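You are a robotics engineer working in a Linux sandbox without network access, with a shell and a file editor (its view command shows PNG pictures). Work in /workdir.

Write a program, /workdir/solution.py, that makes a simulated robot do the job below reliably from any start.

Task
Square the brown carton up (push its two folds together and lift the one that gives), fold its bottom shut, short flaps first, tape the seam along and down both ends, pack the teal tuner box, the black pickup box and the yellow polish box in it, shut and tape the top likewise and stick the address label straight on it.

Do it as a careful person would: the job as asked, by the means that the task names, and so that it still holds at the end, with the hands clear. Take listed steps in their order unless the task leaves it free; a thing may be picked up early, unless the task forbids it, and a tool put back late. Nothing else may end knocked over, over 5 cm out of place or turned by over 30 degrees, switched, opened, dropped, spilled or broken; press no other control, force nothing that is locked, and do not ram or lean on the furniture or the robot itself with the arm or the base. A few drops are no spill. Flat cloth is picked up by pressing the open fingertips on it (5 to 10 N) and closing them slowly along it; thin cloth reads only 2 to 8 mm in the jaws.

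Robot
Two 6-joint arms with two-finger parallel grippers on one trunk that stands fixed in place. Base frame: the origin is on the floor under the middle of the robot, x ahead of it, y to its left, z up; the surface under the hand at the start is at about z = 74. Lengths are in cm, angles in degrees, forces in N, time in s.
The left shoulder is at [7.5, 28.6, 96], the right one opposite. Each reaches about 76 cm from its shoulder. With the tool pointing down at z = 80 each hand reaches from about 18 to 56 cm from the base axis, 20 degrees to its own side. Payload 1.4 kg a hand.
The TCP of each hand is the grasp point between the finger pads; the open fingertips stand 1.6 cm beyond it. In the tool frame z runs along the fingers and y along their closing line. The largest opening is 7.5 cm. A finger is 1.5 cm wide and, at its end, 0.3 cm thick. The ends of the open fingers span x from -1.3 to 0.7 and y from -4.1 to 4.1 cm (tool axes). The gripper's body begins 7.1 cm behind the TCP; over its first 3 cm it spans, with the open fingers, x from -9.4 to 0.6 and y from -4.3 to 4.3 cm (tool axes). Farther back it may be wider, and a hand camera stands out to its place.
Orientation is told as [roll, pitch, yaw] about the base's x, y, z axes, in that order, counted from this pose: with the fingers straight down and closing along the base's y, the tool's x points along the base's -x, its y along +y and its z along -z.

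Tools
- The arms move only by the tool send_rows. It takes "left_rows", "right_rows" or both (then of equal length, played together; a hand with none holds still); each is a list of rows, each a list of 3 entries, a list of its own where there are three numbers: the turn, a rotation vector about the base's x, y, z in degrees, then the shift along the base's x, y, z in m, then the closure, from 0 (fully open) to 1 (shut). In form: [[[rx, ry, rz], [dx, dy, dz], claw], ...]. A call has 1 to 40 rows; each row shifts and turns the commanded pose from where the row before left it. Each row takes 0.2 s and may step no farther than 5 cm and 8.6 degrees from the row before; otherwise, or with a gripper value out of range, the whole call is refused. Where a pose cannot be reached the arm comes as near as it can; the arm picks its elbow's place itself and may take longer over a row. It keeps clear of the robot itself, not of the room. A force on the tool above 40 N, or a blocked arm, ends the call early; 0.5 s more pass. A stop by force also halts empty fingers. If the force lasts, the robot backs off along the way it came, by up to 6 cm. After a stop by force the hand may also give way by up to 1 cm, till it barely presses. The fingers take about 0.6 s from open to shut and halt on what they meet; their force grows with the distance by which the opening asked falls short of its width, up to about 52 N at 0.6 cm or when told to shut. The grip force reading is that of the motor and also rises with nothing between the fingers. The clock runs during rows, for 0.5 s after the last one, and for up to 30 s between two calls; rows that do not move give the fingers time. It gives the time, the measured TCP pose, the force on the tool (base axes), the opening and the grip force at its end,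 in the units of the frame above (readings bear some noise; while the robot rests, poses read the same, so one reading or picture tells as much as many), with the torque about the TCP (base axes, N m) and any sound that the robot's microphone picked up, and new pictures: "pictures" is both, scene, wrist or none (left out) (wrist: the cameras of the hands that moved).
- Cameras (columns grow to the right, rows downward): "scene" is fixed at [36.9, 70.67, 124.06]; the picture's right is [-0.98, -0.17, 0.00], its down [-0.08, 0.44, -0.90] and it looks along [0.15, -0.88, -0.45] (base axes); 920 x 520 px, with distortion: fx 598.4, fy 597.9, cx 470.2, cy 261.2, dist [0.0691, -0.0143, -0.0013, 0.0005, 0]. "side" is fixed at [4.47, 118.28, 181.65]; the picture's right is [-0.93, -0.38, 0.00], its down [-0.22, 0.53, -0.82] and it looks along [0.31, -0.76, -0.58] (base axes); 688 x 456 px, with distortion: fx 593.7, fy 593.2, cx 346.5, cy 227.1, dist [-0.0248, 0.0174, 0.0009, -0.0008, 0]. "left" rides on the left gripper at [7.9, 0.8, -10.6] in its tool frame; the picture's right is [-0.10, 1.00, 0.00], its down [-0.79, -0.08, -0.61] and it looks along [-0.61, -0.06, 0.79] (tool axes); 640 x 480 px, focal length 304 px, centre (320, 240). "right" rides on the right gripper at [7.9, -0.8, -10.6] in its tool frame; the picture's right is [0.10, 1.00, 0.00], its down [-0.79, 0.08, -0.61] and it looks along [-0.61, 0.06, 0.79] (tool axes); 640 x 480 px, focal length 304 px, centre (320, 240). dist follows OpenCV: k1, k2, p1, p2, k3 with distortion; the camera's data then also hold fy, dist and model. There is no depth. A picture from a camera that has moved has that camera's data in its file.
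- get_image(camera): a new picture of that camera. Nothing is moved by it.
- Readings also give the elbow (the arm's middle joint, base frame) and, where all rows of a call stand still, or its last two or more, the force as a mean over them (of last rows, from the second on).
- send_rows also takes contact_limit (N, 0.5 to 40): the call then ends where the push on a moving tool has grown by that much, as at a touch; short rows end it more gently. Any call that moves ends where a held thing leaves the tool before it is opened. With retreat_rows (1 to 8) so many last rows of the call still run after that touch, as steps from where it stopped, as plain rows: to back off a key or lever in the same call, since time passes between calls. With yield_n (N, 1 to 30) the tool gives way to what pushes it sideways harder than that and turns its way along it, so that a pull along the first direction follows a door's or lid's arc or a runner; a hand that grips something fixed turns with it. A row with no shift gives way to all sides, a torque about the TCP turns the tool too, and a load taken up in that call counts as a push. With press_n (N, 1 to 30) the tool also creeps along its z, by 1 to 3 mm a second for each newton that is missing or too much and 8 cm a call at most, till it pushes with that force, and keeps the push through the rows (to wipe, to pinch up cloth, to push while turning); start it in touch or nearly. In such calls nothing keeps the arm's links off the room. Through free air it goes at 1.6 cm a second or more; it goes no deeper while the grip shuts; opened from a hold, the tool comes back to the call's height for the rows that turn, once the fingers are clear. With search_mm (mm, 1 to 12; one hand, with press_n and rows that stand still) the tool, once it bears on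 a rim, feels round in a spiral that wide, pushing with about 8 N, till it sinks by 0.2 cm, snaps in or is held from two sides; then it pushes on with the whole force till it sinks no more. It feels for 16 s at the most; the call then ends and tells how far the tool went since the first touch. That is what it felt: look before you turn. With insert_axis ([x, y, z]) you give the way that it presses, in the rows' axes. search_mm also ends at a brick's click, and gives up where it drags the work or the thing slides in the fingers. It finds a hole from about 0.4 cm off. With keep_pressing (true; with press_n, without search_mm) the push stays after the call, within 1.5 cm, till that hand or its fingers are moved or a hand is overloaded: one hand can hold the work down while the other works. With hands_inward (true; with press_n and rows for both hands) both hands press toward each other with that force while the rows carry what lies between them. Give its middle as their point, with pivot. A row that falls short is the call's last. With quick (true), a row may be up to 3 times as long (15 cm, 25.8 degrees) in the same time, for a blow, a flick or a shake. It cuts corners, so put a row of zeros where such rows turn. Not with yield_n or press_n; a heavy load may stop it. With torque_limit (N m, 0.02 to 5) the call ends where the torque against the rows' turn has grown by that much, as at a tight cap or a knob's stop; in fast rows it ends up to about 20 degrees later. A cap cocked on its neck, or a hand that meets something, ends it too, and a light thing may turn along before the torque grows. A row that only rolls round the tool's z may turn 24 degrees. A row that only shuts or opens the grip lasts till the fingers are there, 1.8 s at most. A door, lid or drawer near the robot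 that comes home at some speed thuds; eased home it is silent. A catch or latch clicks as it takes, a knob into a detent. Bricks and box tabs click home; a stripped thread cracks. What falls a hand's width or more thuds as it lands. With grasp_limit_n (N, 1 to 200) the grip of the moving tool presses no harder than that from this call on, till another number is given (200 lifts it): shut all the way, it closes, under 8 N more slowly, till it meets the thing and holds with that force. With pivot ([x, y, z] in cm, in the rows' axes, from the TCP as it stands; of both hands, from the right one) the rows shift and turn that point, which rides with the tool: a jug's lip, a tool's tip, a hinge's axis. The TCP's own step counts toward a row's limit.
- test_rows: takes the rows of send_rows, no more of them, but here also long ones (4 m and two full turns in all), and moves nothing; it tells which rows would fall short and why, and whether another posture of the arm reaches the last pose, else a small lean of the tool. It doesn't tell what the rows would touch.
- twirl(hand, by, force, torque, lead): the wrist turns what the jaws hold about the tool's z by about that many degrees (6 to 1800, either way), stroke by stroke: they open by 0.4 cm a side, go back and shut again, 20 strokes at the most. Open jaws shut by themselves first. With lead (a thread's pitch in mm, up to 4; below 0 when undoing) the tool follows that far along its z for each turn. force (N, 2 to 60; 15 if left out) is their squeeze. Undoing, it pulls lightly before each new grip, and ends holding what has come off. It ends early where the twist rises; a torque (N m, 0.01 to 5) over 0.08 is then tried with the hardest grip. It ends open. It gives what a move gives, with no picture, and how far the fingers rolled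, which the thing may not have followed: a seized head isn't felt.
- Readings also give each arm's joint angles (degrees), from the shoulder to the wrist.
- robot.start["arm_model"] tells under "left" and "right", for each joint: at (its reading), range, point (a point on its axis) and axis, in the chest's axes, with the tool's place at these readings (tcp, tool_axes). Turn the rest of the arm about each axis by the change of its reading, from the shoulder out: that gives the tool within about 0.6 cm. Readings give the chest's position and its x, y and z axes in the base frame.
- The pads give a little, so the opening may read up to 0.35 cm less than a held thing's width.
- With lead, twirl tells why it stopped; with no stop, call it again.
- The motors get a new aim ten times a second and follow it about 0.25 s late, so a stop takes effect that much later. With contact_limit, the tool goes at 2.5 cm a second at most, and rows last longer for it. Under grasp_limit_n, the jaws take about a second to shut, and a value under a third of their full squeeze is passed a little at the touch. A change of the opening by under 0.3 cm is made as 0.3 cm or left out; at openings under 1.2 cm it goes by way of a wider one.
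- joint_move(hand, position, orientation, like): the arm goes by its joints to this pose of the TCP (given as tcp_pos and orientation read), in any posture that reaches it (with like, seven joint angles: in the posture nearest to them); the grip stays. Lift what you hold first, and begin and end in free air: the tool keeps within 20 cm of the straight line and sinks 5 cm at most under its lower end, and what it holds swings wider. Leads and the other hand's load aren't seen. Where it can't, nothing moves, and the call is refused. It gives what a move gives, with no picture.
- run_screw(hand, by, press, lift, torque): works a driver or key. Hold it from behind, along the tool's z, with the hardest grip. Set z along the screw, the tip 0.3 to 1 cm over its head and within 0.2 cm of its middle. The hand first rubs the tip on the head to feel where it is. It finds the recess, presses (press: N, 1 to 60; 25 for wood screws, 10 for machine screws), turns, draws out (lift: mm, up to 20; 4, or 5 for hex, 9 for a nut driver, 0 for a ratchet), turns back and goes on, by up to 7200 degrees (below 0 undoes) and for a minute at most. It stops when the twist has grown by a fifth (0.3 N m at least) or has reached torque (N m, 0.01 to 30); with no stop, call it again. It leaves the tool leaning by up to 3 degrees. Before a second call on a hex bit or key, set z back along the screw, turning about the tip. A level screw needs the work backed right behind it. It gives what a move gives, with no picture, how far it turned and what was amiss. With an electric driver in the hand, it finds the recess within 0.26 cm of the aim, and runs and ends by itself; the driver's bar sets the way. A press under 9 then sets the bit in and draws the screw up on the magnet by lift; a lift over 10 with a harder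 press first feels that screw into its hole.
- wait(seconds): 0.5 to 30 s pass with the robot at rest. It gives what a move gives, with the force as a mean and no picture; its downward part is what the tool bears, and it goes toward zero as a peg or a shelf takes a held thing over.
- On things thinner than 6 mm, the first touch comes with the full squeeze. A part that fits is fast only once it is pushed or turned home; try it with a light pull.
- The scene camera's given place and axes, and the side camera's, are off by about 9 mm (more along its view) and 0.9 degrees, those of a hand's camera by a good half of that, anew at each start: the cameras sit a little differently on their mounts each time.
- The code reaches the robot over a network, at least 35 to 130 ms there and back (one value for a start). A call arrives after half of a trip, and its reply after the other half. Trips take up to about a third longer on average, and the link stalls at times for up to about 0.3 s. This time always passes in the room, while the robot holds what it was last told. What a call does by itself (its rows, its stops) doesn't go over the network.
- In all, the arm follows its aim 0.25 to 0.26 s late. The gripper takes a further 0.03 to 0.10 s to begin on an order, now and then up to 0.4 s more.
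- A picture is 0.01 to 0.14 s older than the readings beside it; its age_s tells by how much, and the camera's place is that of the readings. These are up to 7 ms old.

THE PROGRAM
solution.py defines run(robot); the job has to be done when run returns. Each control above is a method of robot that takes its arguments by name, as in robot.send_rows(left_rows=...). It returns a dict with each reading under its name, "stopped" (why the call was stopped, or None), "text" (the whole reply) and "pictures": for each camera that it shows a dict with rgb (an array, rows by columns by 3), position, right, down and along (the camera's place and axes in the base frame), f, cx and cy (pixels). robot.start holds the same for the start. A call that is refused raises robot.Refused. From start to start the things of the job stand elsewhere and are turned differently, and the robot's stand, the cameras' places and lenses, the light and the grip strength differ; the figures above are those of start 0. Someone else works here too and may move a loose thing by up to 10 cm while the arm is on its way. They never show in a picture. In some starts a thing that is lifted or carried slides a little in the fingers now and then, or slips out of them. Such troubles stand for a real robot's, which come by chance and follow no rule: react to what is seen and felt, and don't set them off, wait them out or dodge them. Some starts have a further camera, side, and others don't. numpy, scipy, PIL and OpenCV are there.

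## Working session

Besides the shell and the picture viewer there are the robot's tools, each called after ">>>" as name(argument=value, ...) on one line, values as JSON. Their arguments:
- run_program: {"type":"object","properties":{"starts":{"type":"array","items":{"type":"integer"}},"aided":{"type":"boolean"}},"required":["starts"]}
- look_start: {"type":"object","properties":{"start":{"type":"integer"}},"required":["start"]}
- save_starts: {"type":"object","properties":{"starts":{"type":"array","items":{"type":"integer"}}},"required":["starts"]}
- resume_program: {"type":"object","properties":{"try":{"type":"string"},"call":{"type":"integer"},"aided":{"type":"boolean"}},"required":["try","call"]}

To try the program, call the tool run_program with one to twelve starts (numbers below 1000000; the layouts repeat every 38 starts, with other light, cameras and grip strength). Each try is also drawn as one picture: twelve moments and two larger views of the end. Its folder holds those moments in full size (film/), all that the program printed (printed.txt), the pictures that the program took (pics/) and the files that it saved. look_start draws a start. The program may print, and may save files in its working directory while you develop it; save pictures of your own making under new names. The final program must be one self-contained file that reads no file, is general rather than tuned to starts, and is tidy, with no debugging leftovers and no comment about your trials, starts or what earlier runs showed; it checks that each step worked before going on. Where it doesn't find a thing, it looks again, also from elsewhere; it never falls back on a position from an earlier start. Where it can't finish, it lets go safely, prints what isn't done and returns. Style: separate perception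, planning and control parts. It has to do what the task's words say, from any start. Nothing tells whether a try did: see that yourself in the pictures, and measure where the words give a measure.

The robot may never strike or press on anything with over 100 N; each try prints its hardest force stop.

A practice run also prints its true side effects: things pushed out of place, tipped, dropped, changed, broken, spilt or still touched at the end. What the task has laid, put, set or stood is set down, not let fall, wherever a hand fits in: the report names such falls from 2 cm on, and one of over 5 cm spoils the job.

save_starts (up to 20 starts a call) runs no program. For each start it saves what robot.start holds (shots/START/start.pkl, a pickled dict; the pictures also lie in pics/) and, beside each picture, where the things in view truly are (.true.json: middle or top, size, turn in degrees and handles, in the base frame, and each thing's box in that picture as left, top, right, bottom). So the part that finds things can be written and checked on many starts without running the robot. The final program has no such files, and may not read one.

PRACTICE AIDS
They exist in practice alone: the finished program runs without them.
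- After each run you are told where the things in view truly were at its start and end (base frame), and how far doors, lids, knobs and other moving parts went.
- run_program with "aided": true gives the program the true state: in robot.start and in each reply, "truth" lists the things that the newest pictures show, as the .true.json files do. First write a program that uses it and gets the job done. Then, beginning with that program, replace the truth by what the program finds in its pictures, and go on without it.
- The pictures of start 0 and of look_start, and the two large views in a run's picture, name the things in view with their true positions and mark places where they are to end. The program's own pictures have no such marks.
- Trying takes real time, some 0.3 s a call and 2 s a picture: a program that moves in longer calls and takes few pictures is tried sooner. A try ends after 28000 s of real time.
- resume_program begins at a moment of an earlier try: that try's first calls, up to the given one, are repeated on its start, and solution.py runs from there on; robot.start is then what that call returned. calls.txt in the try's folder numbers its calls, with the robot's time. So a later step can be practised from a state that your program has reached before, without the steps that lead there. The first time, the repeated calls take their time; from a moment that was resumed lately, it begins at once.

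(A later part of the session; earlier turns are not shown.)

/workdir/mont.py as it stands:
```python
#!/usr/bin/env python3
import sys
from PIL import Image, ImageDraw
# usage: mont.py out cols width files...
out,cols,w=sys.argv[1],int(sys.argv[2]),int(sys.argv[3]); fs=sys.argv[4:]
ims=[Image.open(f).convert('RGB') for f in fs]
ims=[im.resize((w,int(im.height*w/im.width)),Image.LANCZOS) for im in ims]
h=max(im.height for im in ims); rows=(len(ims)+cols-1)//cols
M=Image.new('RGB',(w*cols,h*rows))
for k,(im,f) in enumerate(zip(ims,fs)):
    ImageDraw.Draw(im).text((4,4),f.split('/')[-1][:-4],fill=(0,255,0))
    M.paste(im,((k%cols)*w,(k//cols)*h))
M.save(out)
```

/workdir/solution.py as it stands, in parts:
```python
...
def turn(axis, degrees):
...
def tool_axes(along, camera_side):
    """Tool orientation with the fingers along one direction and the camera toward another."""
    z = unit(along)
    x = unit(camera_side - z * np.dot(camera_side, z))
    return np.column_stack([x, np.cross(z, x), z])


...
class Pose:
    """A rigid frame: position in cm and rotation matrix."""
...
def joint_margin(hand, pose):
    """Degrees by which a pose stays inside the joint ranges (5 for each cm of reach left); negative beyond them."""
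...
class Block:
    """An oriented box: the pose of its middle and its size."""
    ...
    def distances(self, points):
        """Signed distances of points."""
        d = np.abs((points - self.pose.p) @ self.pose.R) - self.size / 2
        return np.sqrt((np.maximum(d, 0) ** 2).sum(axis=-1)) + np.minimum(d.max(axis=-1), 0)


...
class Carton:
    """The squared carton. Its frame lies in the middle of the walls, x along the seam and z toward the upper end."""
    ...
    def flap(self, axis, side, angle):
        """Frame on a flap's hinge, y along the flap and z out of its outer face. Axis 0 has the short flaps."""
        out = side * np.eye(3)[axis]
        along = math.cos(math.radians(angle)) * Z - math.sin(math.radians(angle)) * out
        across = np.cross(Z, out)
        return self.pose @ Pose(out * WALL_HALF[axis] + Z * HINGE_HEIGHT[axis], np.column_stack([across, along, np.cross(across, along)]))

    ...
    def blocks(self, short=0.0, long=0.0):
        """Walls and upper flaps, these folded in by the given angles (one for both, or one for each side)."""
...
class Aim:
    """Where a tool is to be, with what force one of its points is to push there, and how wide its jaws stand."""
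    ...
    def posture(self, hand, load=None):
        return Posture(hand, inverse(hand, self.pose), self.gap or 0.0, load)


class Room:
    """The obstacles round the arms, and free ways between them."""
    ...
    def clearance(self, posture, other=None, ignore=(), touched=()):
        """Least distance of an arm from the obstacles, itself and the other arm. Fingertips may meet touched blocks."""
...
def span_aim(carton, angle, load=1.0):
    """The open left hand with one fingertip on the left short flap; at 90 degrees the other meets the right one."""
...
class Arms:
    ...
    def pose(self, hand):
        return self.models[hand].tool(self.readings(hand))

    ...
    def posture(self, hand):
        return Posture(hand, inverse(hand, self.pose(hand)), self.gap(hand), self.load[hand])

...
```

```bash
cd /workdir; cat src/x_dev.py exp/e28.py exp/lib1.py; cat mock.py; ls runs | tail -8; cat runs/050*/calls.txt | tail -40
```

```text
# ---- development helpers (not part of the final program)
import time, pickle
np.set_printoptions(precision=2, suppress=True, linewidth=200)
_LOG = open("log.txt", "w")
def log(*a):
    print(*[round(float(x), 2) if isinstance(x, (float, np.floating)) else x for x in a], file=_LOG, flush=True)
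CAL35 = {"left": [1.13, 0.67, -0.4, -1.34, -0.39, 0.25, -0.31, -0.08, -0.2, 0.37, 0.11, 0.01, -0.06, -0.95], "right": [-0.48, 0.64, 0.02, 1.0, 1.12, -4.56, 0.05, 0.21, 0.12, 0.08, 0.16, -0.14, -0.4, -1.23]}
CAL12 = {"left": [0.52, 0.5, 0.04, 0.37, 0.71, -0.5, -0.35, 0.35, 0.0, 0.25, 0.07, -0.1, 0.05, -0.98], "right": [0.12, 0.06, -0.27, 1.07, 0.31, -2.25, -0.09, 0.11, -0.53, 0.63, 0.44, -0.07, -0.31, -0.49]}
class Spy:
    def __init__(s, robot):
        s.robot, s.start, s.Refused, s.n, s.truth, s.arms, s.wall = robot, robot.start, robot.Refused, 0, {}, None, None
        s.take(robot.start); s.dump = open("replies.pkl", "wb")
    def take(s, r):
        for t in r.get("truth", []) or []:
            s.truth[t["name"]] = t
            if t["name"].endswith("wall"): s.axis = np.array(t["axis"])
            if t["name"].endswith("wall"): s.wall = round(180 - t["now"], 1) if "back" in t["name"] else t["now"]
    def get_image(s, **k):
        r = s.robot.get_image(**k); s.n += 1; s.take(r); return r
    def joint_move(s, **k):
        r = s.robot.joint_move(**k); s.n += 1; return r
    def test_rows(s, **k):
        s.n += 1; return s.robot.test_rows(**k)
    def wait(s, **k):
        s.n += 1; return s.robot.wait(**k)
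    def send_rows(s, **k):
        r = s.robot.send_rows(**k); s.n += 1; s.take(r)
        pickle.dump((s.n, {a: b for a, b in r.items() if a != "pictures"}, dict(s.truth)), s.dump); s.dump.flush()
        for h in SIDE:
            if h + "_rows" in k:
                P = s.arms.models[h].tool(np.delete(np.array(r[h + "_joint angles"], float), 2))
                log(f"#{s.n} t{r['t']:.0f} {h[0]} tip", P(FINGERTIP), to_rpy(P.R).round(0), "F", np.round(r[h + "_force"]), "gap", r[h + "_finger_gap"], r["stopped"] or "")
        extra = [l[:200] for l in r["text"].split("\n") if l and not l.startswith(("t:", "left_", "right_", "chest", "left joints", "right joints", "truth", "stops so far"))]
        if extra: log("    ", extra)
        return r
    def carton(s):
        c = s.truth["brown carton"]; ey = -unit(s.axis); ex = turn(Z, c["yaw"]) @ X; ex = unit(ex - ey * (ex @ ey)); ez = np.cross(ex, ey)
        w = math.radians(s.wall)
        return Pose(np.array(c["centre"]) + ez * (0.17 + 8 * math.sin(w)) + ex * 8 * math.cos(w), np.column_stack([ex, -ez, ey]))
    def upper(s):
        P = s.carton(); up = P.R[2, 2] > 0
        ex = P.R[:, 0] * np.sign(P.R[1, 0]); yaw = math.degrees(math.atan2(ex[1], ex[0]))
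        return Carton(Pose(P.p, turn(Z, yaw + (90 - s.wall) * 0.0)))
    def gun(s):
        k = s.truth["red tape gun"]; return Pose(k["centre"], turn(Z, k["yaw"]))
    def state(s, cam="scene", gun=False):
        if cam: s.get_image(camera=cam)
        T = s.truth; c = T.get("brown carton", {})
        log("   carton", c.get("centre"), c.get("yaw"), c.get("tilt"), "wall", s.wall, "B", [T.get(f"brown carton {w} bottom flap", {}).get("now") for w in ("left", "right", "front", "back")], "T", [T.get(f"brown carton {w} top flap", {}).get("now") for w in ("left", "right", "front", "back")])
        if gun and "red tape gun" in T: k = T["red tape gun"]; log("    gun", k["centre"], k["yaw"], k["tilt"], k.get("handles"))
def dev_rig(robot, cal=CAL35, sync=True):
    spy = Spy(robot); room = Room(); arms = Arms(spy, room); spy.arms = arms
    if sync:
        for h in SIDE:
            arms.reply = spy.joint_move(hand=h, position=list(arms.reply[h + "_tcp_pos"]), orientation=list(arms.reply[h + "_orientation"]), like=list(arms.reply[h + "_joint angles"]))
    if cal: arms.recalibrate({h: ArmModel(h, cal[h]) for h in SIDE})
    return spy, room, arms
def blocks35(room):
    room.blocks["leaflet"] = Block(Pose((66.7, -2.5, 74), turn(Y, 25)) @ Pose((2, 0, 15)), (4, 42, 30))
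    room.blocks["wall"] = Block(Pose((50, -61, 100)), (200, 20, 200))
    room.blocks["gun"] = Block(Pose((48.9, 27.2, 76.9), turn(Z, 5)), (30.7, 12.5, 5.8))
    room.blocks["feeder"] = Block(Pose((65, -33, 77.7), turn(Z, -90)), (12, 15, 7.6))
    room.blocks["teal"] = Block(Pose((42.6, -37.8, 76), turn(Z, 83)), (11, 5.5, 4))
    room.blocks["black"] = Block(Pose((34.5, -32, 75.7), turn(Z, -90)), (11.5, 5, 3.5))
    room.blocks["yellow"] = Block(Pose((48.4, -27.3, 75.7), turn(Z, 3)), (8.5, 4, 3.5))
def contact(spy, arms, h, name, end="bottom"):
    T = spy.truth; fl = T[f"brown carton {name} {end} flap"]; piv = vec(*fl["pivot"]); ax = unit(fl["axis"])
    out = unit(np.cross(ax, Z)); out *= np.sign(out @ (piv - spy.carton().p)); a = math.radians(fl["now"])
    al = Z * math.cos(a) - out * math.sin(a); nn = out * math.cos(a) + Z * math.sin(a); g = arms.gap(h)
    cs = arms.pose(h)(np.array([(x, y * (g / 2 + w), 1.6) for x in (-1.3, .7) for y in (-1, 1) for w in (0, .25)])) - piv
    c = np.column_stack([cs @ np.cross(Z, out), cs @ al, cs @ nn]); c = c[(c[:, 2] > -2) & (c[:, 1] < 9.5)]
    return c[np.argmin(c[:, 2])].round(1) if len(c) else None

def show(room, hand, aims, K, others=None, touched=None):
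    if touched:
        for k, a in enumerate(aims):
            p = a.posture(hand); o = others[k] if isinstance(others, list) else others
            log("    ", k, "margin", round(joint_margin(hand, a.pose)), "room", room.clearance(p, None, ("carton",)), "touched", room.clearance(p, None, ("carton",), touched[k]), "other", o and ball_gap(p.bulk, o.bulk))
    log(hand, "ease", room.last_ease, "z", K.pose.R.T @ aims[2].pose.R[:, 2], K.pose.R.T @ aims[-1].pose.R[:, 2], "x", K.pose.R.T @ aims[2].pose.R[:, 0], "at", K.pose.inv()(aims[-1].place))
def fold_shorts(spy, room, arms):
    K = spy.upper(); room.blocks["carton"] = K.hull()
    SL = [(a, 6.4, 4.0) for a in (0, 20, 40, 60, 75, 75, 75)]
    SR = [(0, 6.6, 3.8), (20, 6.6, 3.8), (40, 6.6, 3.8), (60, 6.4, 3.8), (78, 6.1, 3.8), (90, 5.3, 1.5), (102, 4.6, 1.5)]
    tl = [K.blocks(max(20, a)) for a, _, _ in SL[:1] * 2 + SL]; tr = [K.blocks(max(20, a)) for a, _, _ in SR[:1] * 2 + SR]
    L = room.choose("left", fold_options(K, 0, 1, SL, [2.5]), ignore=("carton",), touched=tl); show(room, "left", L, K, None, tl)
    Lp = [a.posture("left") for a in L]; Lp[-1] = span_aim(K, 92).posture("left")
    R = room.choose("right", fold_options(K, 0, -1, SR, [2.5, 1.5, 3.5]), Lp, ignore=("carton",), touched=tr); show(room, "right", R, K, Lp, tr)
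    arms.travel("left", L[0]); arms.travel("right", R[0])
    arms.move({"left": L[1], "right": R[1]}); arms.settle("left", "right")
    for k in range(2, 9):
        arms.move({"left": L[k], "right": R[k]}, pace=1.0); spy.state(None); log("   contacts", contact(spy, arms, "left", "left"), contact(spy, arms, "right", "right"))
        if spy.wall < 65: raise Trouble("shear")
    arms.move({"left": [L[5].away(0), L[4].away(0), L[3].away(Z)]}, pace=1.2); spy.state()
    K = spy.upper(); room.blocks["carton"] = K.hull()
    arms.move({"left": span_aim(K, 28, 0)}, rest=2); arms.settle("left")
    arms.move({"left": [span_aim(K, 45, 0.2), span_aim(K, 60, 0.5), span_aim(K, 76, 0.9), span_aim(K, 93)]}, pace=1.0); spy.state()
    hold = arms.aim["left"].changed(push=-Z * 6, point=vec(0.7, 0, 1.6))
    arms.move({"left": hold, "right": [R[7].away(0), R[7].away(Z * 2 - K.pose.R[:, 0] * 2), R[7].away(Z * 9 - K.pose.R[:, 0] * 6)]}, pace=1.5); spy.state(); spy.state("left")
    log("L tips in K", spy.upper().pose.inv()(arms.pose("left")([(0.7, 3.75, 1.6), (0.7, -3.75, 1.6)])).round(2).tolist())
def fold_longs(spy, room, arms):
    K = spy.upper(); room.blocks["carton"] = K.hull()
    S = [(0, 6.9, 3.2), (18, 6.6, 3.2), (35, 6.4, 3.2), (50, 6.3, 3.2), (72, 6.2, 3.2), (92, 6.0, 3.2)]
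    me = arms.posture("left")
    F = room.choose("right", fold_options(K, 1, -1, S, [-6.5], 0.7), [me] * 6 + [None] * 2, ignore=("carton",), touched=[K.blocks(92, (0, max(20, a))) for a, _, _ in S[:1] * 2 + S]); show(room, "right", F, K, [me] * 6 + [None] * 2, [K.blocks(92, (0, max(20, a))) for a, _, _ in S[:1] * 2 + S])
    arms.travel("right", F[0]); arms.move({"right": F[1]})
    for k in range(2, 6):
        arms.move({"right": F[k]}, pace=0.9); spy.state(); log("   contact", contact(spy, arms, "right", "back"))
    spy.state("left")
    arms.move({"left": arms.aim["left"].away(-arms.aim["left"].pose.R[:, 2] * 12)}, pace=1.5); spy.state()
    F[-1].push = -Z * 10
    arms.move({"right": F[6:]}, pace=0.9); spy.state()
    K = spy.upper(); room.blocks["carton"] = K.hull()
    S = [(0, 6.9, 4.0), (20, 6.5, 4.0), (40, 6.2, 4.0), (57, 6.0, 4.0), (75, 6.0, 4.0), (92, 6.0, 4.0)]
    N = room.choose("left", fold_options(K, 1, 1, S, [0, 2, 4, 6], 0.7), arms.posture("right"), ignore=("carton",), touched=[K.blocks(92, (max(20, a), 90)) for a, _, _ in S[:1] * 2 + S]); show(room, "left", N, K)
    arms.travel("left", N[0]); arms.move({"left": N[1]})
    N[-1].push = -Z * 8
    for k in range(2, 8):
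        arms.move({"left": N[k]}, pace=0.9); spy.state()
    arms.move({"left": [a.away(0) for a in N[-2:3:-1]] + [N[0]], "right": [a.away(0) for a in F[-2:3:-1]] + [F[0]]}, pace=1.2); spy.state()
def run(robot):
    spy, room, arms = dev_rig(robot); blocks35(room)
    spy.state()
    fold_shorts(spy, room, arms); fold_longs(spy, room, arms)

def poke(axes, point, direction, force=0.0):
    """The aim at which the shut fingers' foremost corner pushes on a point."""
    corner = touch_pose(axes, point, direction)[1]
    return Aim(Pose(point - axes @ corner, axes), direction * force, corner)

def carry(spy, room, arms, lines, hulls, F=7, pace=1.0, pics=True):
    """lines: poses with x along the clamp line"""
    reach = WALL_HALF[0] + CARD / 2
    def aims(h, R, steps):
        return [poke(l.R @ lines[0].R.T @ R, l(SIDE[h] * (reach + out), 0, 0), -SIDE[h] * l.R[:, 0], f) for l, out, f in steps]
    steps = [(lines[0], 3, 0), (lines[0], 0.6, 0), (lines[0], -0.1, 0)] + [(l, 0, F) for l in lines] + [(lines[-1], 0, 0), (lines[-1], 3, 0)]
    touched = [[hulls[0]]] * 3 + [[b] for b in hulls] + [[hulls[-1]]] * 2
    A = {}
    for h in SIDE:
        d = -SIDE[h] * lines[0].R[:, 0]
        A[h] = room.choose(h, ((1.5 * abs(R[:, 2] @ d - 0.8), aims(h, R, steps)) for R in TOOL_TURNS if R[:, 2] @ d > 0.55), 0, ignore=("carton",), touched=touched)
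        log(h, to_rpy(A[h][0].pose.R), "facing", A[h][0].pose.R[:, 2] @ d, "ease", min(room.ease(h, a.pose, 0, None, None, ("carton",), t) for a, t in zip(A[h], touched)))
    both = lambda k: {h: A[h][k] for h in SIDE}
    for h in SIDE: arms.travel(h, A[h][0].pose, SHUT)
    arms.move(both(1), pace=1.2); arms.settle("left", "right")
    arms.move(both(2), pace=0.4); arms.move(both(3), pace=0.5)
    for k in range(4, len(steps) - 2):
        arms.move(both(k), pace=pace)
        if pics: spy.state()
    arms.move(both(-2), pace=0.7); arms.move(both(-1), pace=1.5); spy.state()
def shift_standing(spy, room, arms, K, goal, z=91.3):
    ks = [K.pose.toward(goal, s).shifted(Z * dz) for s, dz in ((0, 0), (0, 1.2), (0.5, 1.2), (1, 1.2), (1, 0))]
    carry(spy, room, arms, [k.shifted(Z * (z - K.pose.p[2])) for k in ks], [Carton(k).hull() for k in ks])
#!/usr/bin/env python3
# dry run of solution.py without physics: mock.py RUN_DIR [local call number]
import sys, os, pickle, runpy, numpy as np, time
src = os.path.abspath(sys.argv[1]); os.makedirs('/tmp/mock', exist_ok=True); os.chdir('/tmp/mock')
G = runpy.run_path('/workdir/solution.py'); globals().update({k: G[k] for k in ('Pose','from_rpy','to_rpy','from_rotvec','inverse')})
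if src.endswith('.pkl'):
    r = pickle.load(open(src, 'rb')); import glob, json
    truth = {t['name']: t for f in glob.glob(os.path.dirname(src) + '/pics/*.true.json') for t in json.load(open(f))['things']}
else:
    f = open(src + '/replies.pkl', 'rb'); want = int(sys.argv[2]) if len(sys.argv) > 2 else 10**9
    while True:
        try: n, rr, tt = pickle.load(f)
        except EOFError: break
        r, truth = rr, tt
        if n >= want: break
class Robot:
    class Refused(Exception): pass
    def __init__(s):
        s.r = dict(r, truth=list(truth.values()), stopped=None, text='', pictures={}); s.start = dict(s.r)
        s.P = {h: Pose(r[h + '_tcp_pos'], from_rpy(r[h + '_orientation'])) for h in ('left', 'right')}
    def send_rows(s, **k):
        for h in s.P:
            rows = k.get(h + '_rows')
            if not rows: continue
            assert 1 <= len(rows) <= 40
            for w, d, c in rows:
                assert np.linalg.norm(w) <= 8.6 and np.linalg.norm(d) <= 0.05 and 0 <= c <= 1
                s.P[h] = Pose(s.P[h].p + 100 * np.array(d), from_rotvec(w) @ s.P[h].R)
            n = len(rows)
            s.r.update({h + '_tcp_pos': list(s.P[h].p), h + '_orientation': list(to_rpy(s.P[h].R)), h + '_joint angles': list(np.insert(inverse(h, s.P[h]), 2, 0)), h + '_finger_gap': round(max(7.5 * (1 - c), float(os.environ.get('GAP', 0))), 2)})
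        s.r['t'] += 0.2 * n + 0.6
        return dict(s.r)
    def get_image(s, camera): return dict(s.r, pictures={camera: dict(rgb=np.zeros((480, 640, 3), np.uint8), f=304, cx=320, cy=240)})
    def joint_move(s, **k): return dict(s.r)
    def wait(s, **k): return dict(s.r)
t = time.time(); R = Robot(); G['run'](R); print('mock ok; robot time', round(R.r['t'] - r['t']), 'cpu', round(time.time() - t))
044_start35
045_start35
046_start35
047_start35
048_start12
048_start35
049_start35
050_start35
90 111.5 s send_rows
91 113.5 s send_rows
92 113.5 s get_image
93 114.9 s send_rows
94 117.6 s send_rows
95 117.7 s get_image
96 120.0 s send_rows
97 120.1 s get_image
98 120.2 s get_image
99 125.1 s send_rows
100 126.1 s send_rows
101 127.0 s send_rows
102 127.0 s get_image
103 128.2 s send_rows
104 128.2 s get_image
105 129.2 s send_rows
106 129.2 s get_image
107 130.7 s send_rows
108 130.8 s get_image
109 130.8 s get_image
110 133.0 s send_rows
111 133.0 s get_image
112 135.0 s send_rows
113 135.0 s get_image
114 142.2 s send_rows
115 143.2 s send_rows
116 144.1 s send_rows
117 144.1 s get_image
118 145.3 s send_rows
119 145.3 s get_image
120 146.6 s send_rows
121 146.7 s get_image
122 147.8 s send_rows
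123 147.9 s get_image
124 149.1 s send_rows
125 149.1 s get_image
126 150.1 s send_rows
127 150.1 s get_image
128 152.3 s send_rows
129 152.4 s get_image
```

```bash
cd /workdir; cat runs/050*/log.txt | cut -c1-220 | sed -n 30,90p; ls runs/050*/pics | head -60; cat lg.sh last.sh
```

```text
   contacts [ 2.5  6.4 -0.1] [-1.6  6.6  0.7]
#9 t106 l tip [46.67  6.62 98.79] [-14. -33. -43.] F [-0.  4. -3.] gap 4.03 
#9 t106 r tip [34.47 -2.78 98.68] [ 17.  -0. -50.] F [-2. -2.  1.] gap 3.84 
   carton [37.5, 7.2, 87.2] -140.0 90 wall 85.0 B [15.0, 15.7, 0.2, 0.0] T [1.2, -0.0, 0.2, 0.5]
   contacts [ 2.5  6.4 -0.6] [-1.5  6.4  0.6]
#10 t107 l tip [45.03  5.35 97.6 ] [-13. -29. -43.] F [6. 2. 6.] gap 4.03 
#10 t107 r tip [36.08 -1.45 97.6 ] [ 23.  -1. -50.] F [ 1. -1.  5.] gap 3.82 
   carton [37.5, 7.2, 87.1] -140.0 90 wall 85.3 B [37.0, 38.6, -0.6, -0.7] T [1.2, -0.0, 0.2, 0.5]
   contacts [ 2.5  6.5 -0.4] [-2.   9.4 -1.2]
#11 t108 l tip [43.94  4.36 95.86] [-13. -27. -44.] F [3. 1. 4.] gap 4.01 
#11 t108 r tip [37.29 -0.52 96.09] [ 30.  -1. -50.] F [ 2. -0.  6.] gap 3.79 
   carton [37.5, 7.2, 87.1] -141.0 90 wall 86.3 B [58.1, 60.2, -1.6, -1.8] T [1.2, -0.0, 0.2, 0.5]
   contacts [ 2.4  6.6 -0.3] [-1.6  5.7  0.5]
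#12 t109 l tip [43.51  3.87 94.42] [-13. -25. -44.] F [1. 1. 4.] gap 4.01 
#12 t109 r tip [37.73 -0.12 94.46] [ 35.  -0. -50.] F [3. 2. 4.] gap 3.79 
   carton [37.5, 7.2, 87.1] -141.0 90 wall 87.3 B [72.7, 78.1, -1.5, -1.5] T [1.2, -0.0, 0.3, 0.5]
   contacts [ 2.5  6.7 -0.2] [-1.6  5.5  0.3]
#13 t111 l tip [43.51  3.87 94.38] [-13. -25. -44.] F [2. 1. 3.] gap 4.01 
#13 t111 r tip [37.11 -0.78 93.23] [ 41.  -0. -51.] F [3. 4. 4.] gap 1.49 
   carton [37.5, 7.2, 87.1] -141.0 90 wall 87.5 B [72.8, 84.0, -1.5, -1.5] T [1.2, -0.0, 0.3, 0.5]
   contacts [ 2.6  6.7 -0.2] [-1.4  5.4  0.2]
#14 t112 l tip [43.45  3.78 94.38] [-13. -25. -45.] F [-0.  1.  4.] gap 4.01 
#14 t112 r tip [36.24 -1.43 91.96] [ 43.  -0. -51.] F [4. 3. 4.] gap 1.49 
   carton [37.4, 7.1, 87.1] -141.0 90 wall 87.7 B [72.8, 97.0, -1.5, -1.5] T [1.2, -0.0, 0.3, 0.5]
   contacts [ 2.5  6.7 -0.2] [-3.4  4.4  0. ]
#15 t114 l tip [46.55  6.46 99.84] [-14. -32. -42.] F [ 5. -2.  2.] gap 4.01 
   carton [37.4, 7.1, 87.2] -141.0 90 wall 87.6 B [38.4, 97.4, -1.5, -1.5] T [1.2, -0.0, 0.3, 0.4]
#17 t115 l tip [44.55  4.31 98.94] [  0. -28. -51.] F [ 5. -3.  2.] gap 7.49 
#18 t118 l tip [41.29  1.86 92.15] [ -0. -28. -51.] F [ 0. -1.  4.] gap 7.49 
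   carton [37.3, 7.1, 87.1] -141.0 90 wall 87.6 B [91.4, 98.0, -1.5, -1.5] T [1.2, -0.0, 0.3, 0.4]
#20 t120 l tip [41.32  1.88 91.93] [  0. -28. -51.] F [-2.  3.  3.] gap 7.49 
#20 t120 r tip [ 31.77  -4.7  101.48] [ 39.   0. -50.] F [ 0. -0. -2.] gap 1.54 
   carton [37.3, 7.1, 87.1] -141.0 90 wall 87.6 B [93.1, 92.9, -1.5, -1.5] T [1.2, -0.0, 0.3, 0.4]
   carton [37.3, 7.1, 87.1] -141.0 90 wall 87.6 B [93.1, 92.9, -1.5, -1.5] T [1.2, -0.0, 0.3, 0.4]
L tips in K [[3.93, 2.47, 4.38], [-3.57, 2.45, 4.35]]
     0 margin 31 room 15.12 touched 8.98 other 3.44
     1 margin 39 room 16.27 touched 5.77 other 4.1
     2 margin 41 room 16.19 touched 5.3 other 3.04
     3 margin 44 room 16.03 touched 4.12 other 1.59
     4 margin 48 room 16.04 touched 4.54 other 0.69
     5 margin 45 room 16.16 touched 4.85 other 0.49
     6 margin 40 room 15.37 touched 3.51 other None
     7 margin 34 room 14.28 touched 1.51 other None
right ease 0.86 z [ 0.59  0.33 -0.74] [ 0.59  0.63 -0.5 ] x [-0.81  0.24 -0.54] at [-6.5  -2.17  5.06]
#23 t125 r tip [ 42.88  -9.52 103.72] [ 29. -33.  23.] F [-4. -1. -2.] gap 3.24 
#24 t126 r tip [ 42.84  -9.4  100.23] [ 29. -33.  23.] F [4. 1. 1.] gap 3.24 
#25 t127 r tip [ 42.36  -8.75 100.28] [ 28. -33.  23.] F [ 4. -2.  2.] gap 3.24 
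   carton [37.3, 7.1, 87.1] -141.0 90 wall 87.6 B [93.1, 92.9, -1.5, 2.0] T [1.2, -0.0, 0.3, 0.4]
   contact [-4.6  9.4 -2. ]
#27 t128 r tip [41.25 -7.31 99.67] [ 33. -31.  20.] F [ 6. -3.  4.] gap 3.24 
   carton [36.8, 7.7, 87.1] -141.0 90 wall 88.0 B [94.5, 94.3, -1.4, 11.1] T [1.2, -0.0, 4.8, -0.6]
   contact [-4.5  9.3 -1.5]
#29 t129 r tip [40.58 -6.34 98.55] [ 38. -30.  17.] F [ 5. -4.  5.] gap 3.24 
   carton [36.2, 8.6, 87.1] -146.0 90 wall 92.2 B [94.9, 94.6, -1.4, 9.6] T [1.2, -0.0, 6.0, -0.8]
   contact [-6.3  7.1 -1.9]
#31 t131 r tip [39.95 -5.64 97.25] [ 42. -28.  14.] F [ 3. -4.  5.] gap 3.19 
   carton [35.9, 9.9, 87.1] -150.0 90 wall 92.3 B [95.0, 95.0, -1.4, 5.3] T [1.2, -0.0, 8.6, -3.6]
   contact [-6.1  5.7 -1.9]
   carton [35.9, 9.9, 87.1] -150.0 90 wall 92.3 B [95.0, 95.0, -1.4, 5.3] T [1.2, -0.0, 8.6, -3.6]
#34 t133 l tip [ 37.79   6.24 102.65] [  0. -28. -51.] F [-1. -1. -3.] gap 7.49 
   carton [35.2, 10.8, 87.1] -148.0 90 wall 89.9 B [55.7, 56.8, -1.4, 1.4] T [1.2, -0.0, 1.9, -1.4]
097_scene.json
097_scene.png
100_scene.json
100_scene.png
116_scene.json
116_scene.png
119_scene.json
119_scene.png
121_scene.json
121_scene.png
122_left.json
122_left.png
127_scene.json
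127_scene.png
129_scene.json
129_scene.png
131_scene.json
131_scene.png
133_scene.json
133_scene.png
134_left.json
134_left.png
136_scene.json
136_scene.png
138_scene.json
138_scene.png
143_scene.json
143_scene.png
145_scene.json
145_scene.png
147_scene.json
147_scene.png
149_scene.json
149_scene.png
151_scene.json
151_scene.png
153_scene.json
153_scene.png
155_scene.json
155_scene.png
#!/bin/bash
# compact view of the last log
grep -v '^L [0-9]\|^right \|^left ' $(/workdir/last.sh)/log.txt | sed 's/ T \[.*//; s/ gap 0.0//; s/  */ /g; s/\[ /[/g' | cut -c1-${1:-150}
#!/bin/bash
ls -d /workdir/runs/*/ | sort | tail -1
```

View /workdir/start0/pics/000_scene.png

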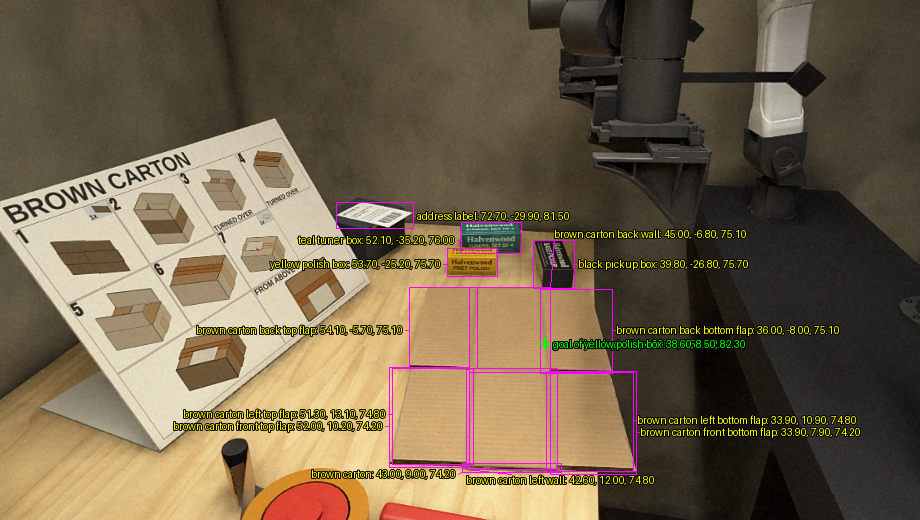

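```bash
cd /workdir; d=$(ls -d runs/050*); python3 mont.py /tmp/m.png 2 800 $d/pics/121_scene.png $d/pics/122_left.png $d/pics/129_scene.png $d/pics/133_scene.png
```

```text
(no output)
```

View /tmp/m.png

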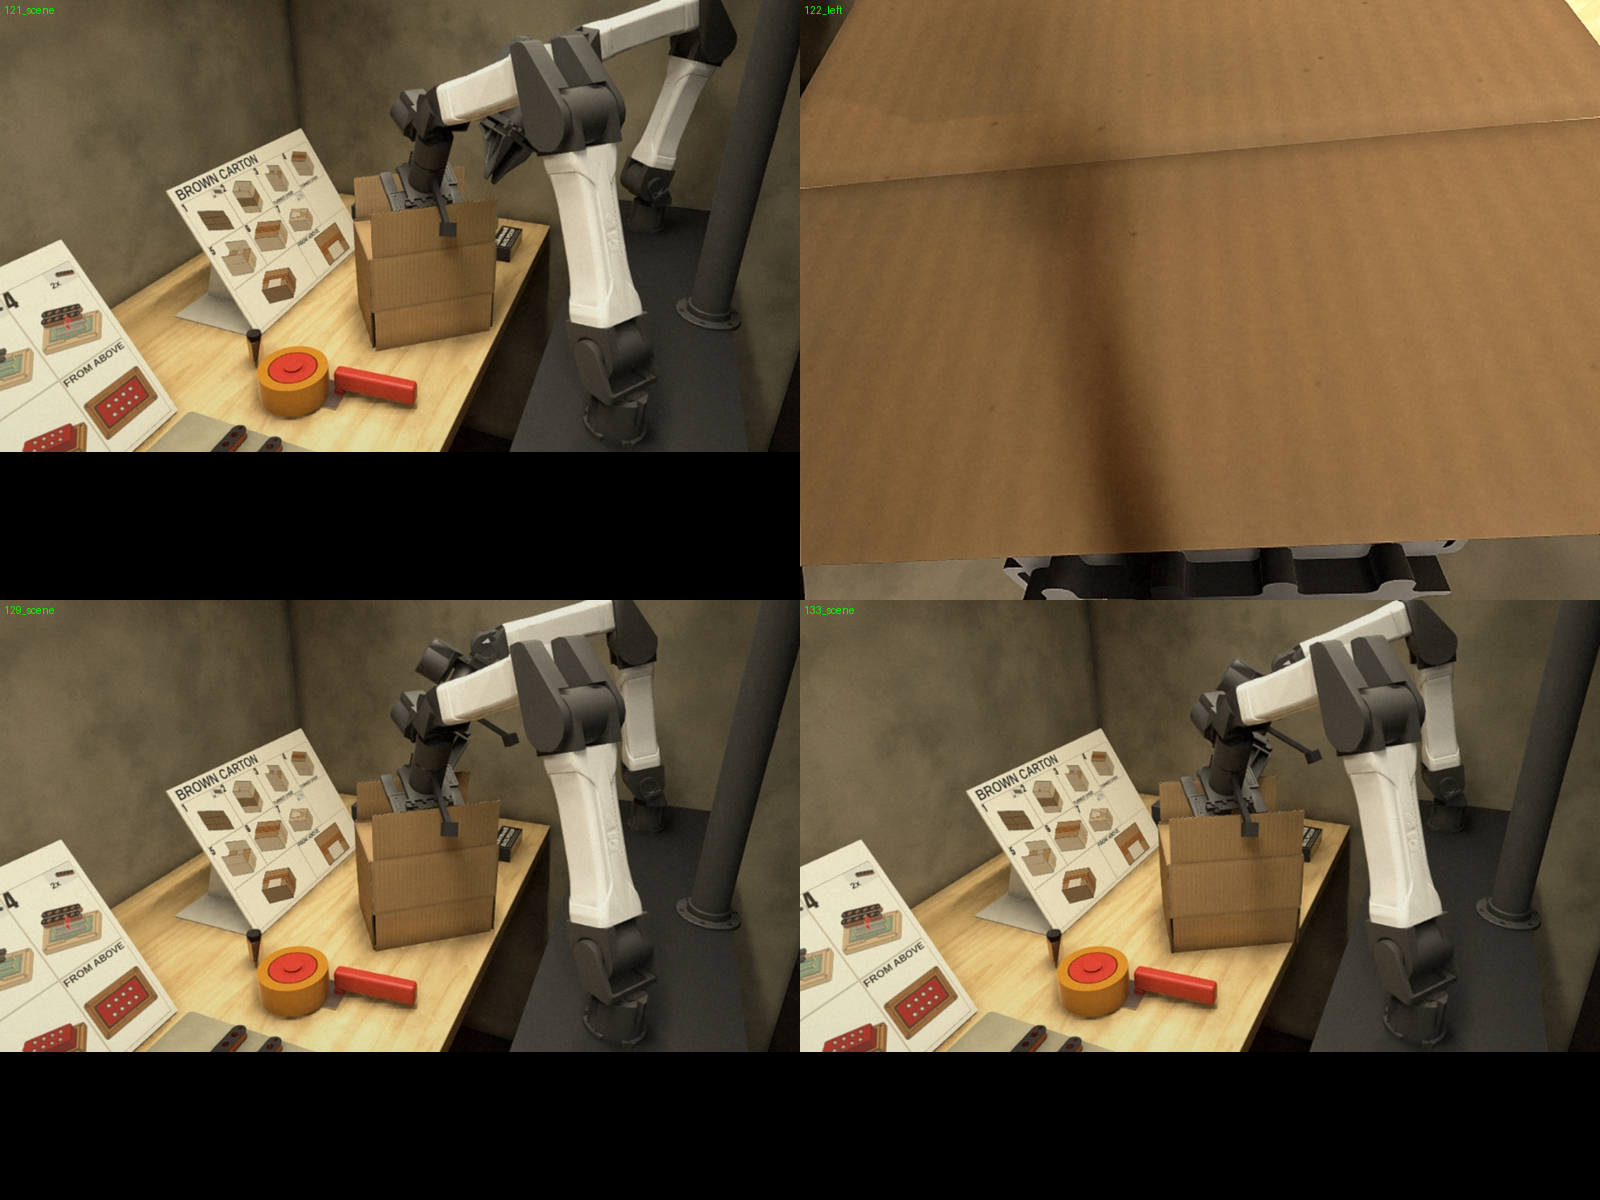

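```bash
cd /workdir; cat dev.py | head -40; cat > /tmp/p1.py <<'EOF'
import runpy,sys
G=runpy.run_path('/workdir/solution.py'); globals().update(G)
def pinch_options(K, side, end, angles):
    for tilt, inset, cam in itertools.product((30,40,50,60,70,80,90), (1.6,3,5), (1,-1)):
        if tilt>55 and inset>3: continue
        aims=[]
        for a in angles:
            F=K.flap(1,side,a); xk=K.pose.R[:,0]*end
            z=-F.R[:,1]*math.cos(math.radians(tilt))-xk*math.sin(math.radians(tilt))
            up=F.R[:,1]*math.sin(math.radians(tilt))-xk*math.cos(math.radians(tilt))
            aims.append(Aim(Pose(F(0,6.7,0)+xk*(11-inset), tool_axes(z,cam*up)),gap=0.4))
        yield (tilt,inset,cam),aims
for cx,cy,h in ((33,1,38),(37,1,38),(42,0.4,40),(45,1,38)):
    room=Room(); K=Carton(Pose((cx,cy,87.2),turn(Z,h)))
    room.blocks["leaflet"] = Block(Pose((cx+25, -2.5, 74), turn(Y, 25)) @ Pose((2, 0, 15)), (4, 42, 30))
    Lp=span_aim(K,93).posture("left")
    print(cx,"L span margin",joint_margin("left",span_aim(K,93).pose))
    A=(0,20,40,55,70,80)
    for hand,side,end in (("right",-1,-1),("left",1,1),("left",1,-1)):
        res=[]
        for key,aims in pinch_options(K,side,end,A):
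            m=[joint_margin(hand,a.pose) for a in aims]
            if min(m[:4])<3: continue
            cl=[]
            for a,ang,mm in zip(aims,A,m):
                if mm<0: cl.append(-9); continue
                bl=K.blocks(92,(0,ang) if side<0 else (ang,80)); del bl[7 if side<0 else 5]
                p=a.posture(hand); c=room.clearance(p,Lp if hand=="right" and ang<=55 else None)
                c=min(c,min((b.distances(p.outline[:,:3])-p.outline[:,3]).min() for b in bl)); cl.append(c)
            res.append((min(min(m[:5])/5,min(cl[:5])),key,np.round(m),np.round(cl,1)))
        res.sort(key=lambda r:-r[0])
        for r in res[:4]: print("  ",hand,side,end,r[1],r[2],r[3])
EOF
python3 /tmp/p1.py
```

```text
# offline helpers
import json, pickle, glob, os, sys
for _f in ('a_kin','b_body','c_calib','d_things','f_plan','f2_flaps','g_ctl'): exec(open(f'/workdir/src/{_f}.py').read())
np.set_printoptions(precision=2, suppress=True, linewidth=200)
def load(path):
    d=json.load(open(path[:-4]+'.json')); d['rgb']=cv2.imread(path)[:,:,::-1].copy(); return d
def campose(d):
    M=np.array([d['right'],d['down'],d['along']],float).T
    return Pose(d['position'],Rotation.from_matrix(M).as_matrix())
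def proj(d,pts,P=None):
    P=P or campose(d); c=P.inv()(np.asarray(pts,float))
    return np.stack([d['f']*c[...,0]/c[...,2]+d['cx'],d['f']*c[...,1]/c[...,2]+d['cy']],-1)
def truth(i):
    th={}
    for f in glob.glob(f'/workdir/shots/{i}/pics/*.true.json'):
        for t in json.load(open(f))['things']: th[t['name']]=t
    return th
def draw(im,uv,col=(255,0,0),closed=True):
    cv2.polylines(im,[np.round(np.asarray(uv)*16).astype(np.int32)],closed,col,1,cv2.LINE_AA,4)
def save(im,name='/workdir/pics/m.png'): cv2.imwrite(name,im[:,:,::-1])
def grid(ims,cols,w=None):
    if w: ims=[cv2.resize(i,(w,int(i.shape[0]*w/i.shape[1])),interpolation=cv2.INTER_AREA) for i in ims]
    h=max(i.shape[0] for i in ims); ww=max(i.shape[1] for i in ims); rows=(len(ims)+cols-1)//cols
    M=np.zeros((rows*h,cols*ww,3),np.uint8)
    for k,i in enumerate(ims): M[(k//cols)*h:(k//cols)*h+i.shape[0],(k%cols)*ww:(k%cols)*ww+i.shape[1]]=i
    return M
CAL35 = {"left": [1.13, 0.67, -0.4, -1.34, -0.39, 0.25, -0.31, -0.08, -0.2, 0.37, 0.11, 0.01, -0.06, -0.95], "right": [-0.48, 0.64, 0.02, 1.0, 1.12, -4.56, 0.05, 0.21, 0.12, 0.08, 0.16, -0.14, -0.4, -1.23]}
def replies(run):
    f=open(f'/workdir/runs/{run}/replies.pkl','rb'); out=[]
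    while True:
        try: out.append(pickle.load(f))
        except EOFError: return out
def projd(d,pts):
    c=campose(d).inv()(np.asarray(pts,float))
    return cv2.projectPoints(c,np.zeros(3),np.zeros(3),np.array([[d['f'],0,d['cx']],[0,d.get('fy',d['f']),d['cy']],[0,0,1]]),np.array(d.get('dist',[0]*5),float))[0][:,0]
33 L span margin 52.19454321624163
   right -1 -1 (80, 3, -1) [ 12.  11.   9.   8.   5. -10.] [ 4.7  2.9  2.1  1.9  0.9 -9. ]
   right -1 -1 (80, 1.6, -1) [ 10.   9.   7.   6.   4. -12.] [ 3.7  3.5  3.   2.8  1.3 -9. ]
   right -1 -1 (70, 1.6, -1) [20. 19. 17. 15. 13.  3.] [ 4.8  3.5  3.1  1.4  0.1 -0.6]
   right -1 -1 (50, 1.6, -1) [41. 40. 39. 25. 14.  7.] [ 4.3  2.1  2.1  0.1  0.1 -0.5]
37 L span margin 50.747227380740156
   right -1 -1 (80, 3, -1) [17. 15. 13. 11.  5. -8.] [ 5.   2.9  2.1  1.9  0.9 -9. ]
   right -1 -1 (80, 1.6, -1) [ 15.  13.  10.   8.   4. -10.] [ 5.7  3.8  3.1  2.9  1.3 -9. ]
   right -1 -1 (70, 1.6, -1) [24. 22. 19. 16. 14.  2.] [5.4 3.5 3.1 1.4 0.8 0.3]
   right -1 -1 (50, 1.6, -1) [46. 43. 41. 31. 19. 14.] [ 4.3  2.1  2.1  0.1  0.1 -0.1]
42 L span margin 47.68049106617997
   right -1 -1 (80, 3, -1) [25. 22. 18. 15.  6. -6.] [ 5.   2.9  2.1  1.9  0.9 -9. ]
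   right -1 -1 (80, 1.6, -1) [23. 19. 15. 12.  5. -8.] [ 5.7  3.8  3.1  2.9  1.3 -9. ]
   right -1 -1 (70, 1.6, -1) [32. 28. 23. 19. 17.  1.] [5.4 3.5 3.1 1.4 0.8 0.3]
   right -1 -1 (50, 1.6, -1) [54. 48. 42. 37. 30. 25.] [ 4.3  2.1  2.1  0.1  0.1 -0.1]
45 L span margin 44.84384649633296
   right -1 -1 (80, 1.6, -1) [28. 24. 21. 18.  7. -3.] [ 5.7  3.8  3.1  2.9  1.3 -9. ]
   right -1 -1 (80, 3, -1) [30. 27. 24. 22.  9. -1.] [ 5.   2.9  2.1  1.9  0.9 -9. ]
   right -1 -1 (70, 1.6, -1) [37. 33. 28. 25. 19.  5.] [5.4 3.5 3.1 1.4 0.8 0.3]
   right -1 -1 (50, 1.6, -1) [59. 54. 48. 41. 31. 26.] [ 4.3  2.1  2.1  0.1  0.1 -0.1]
```

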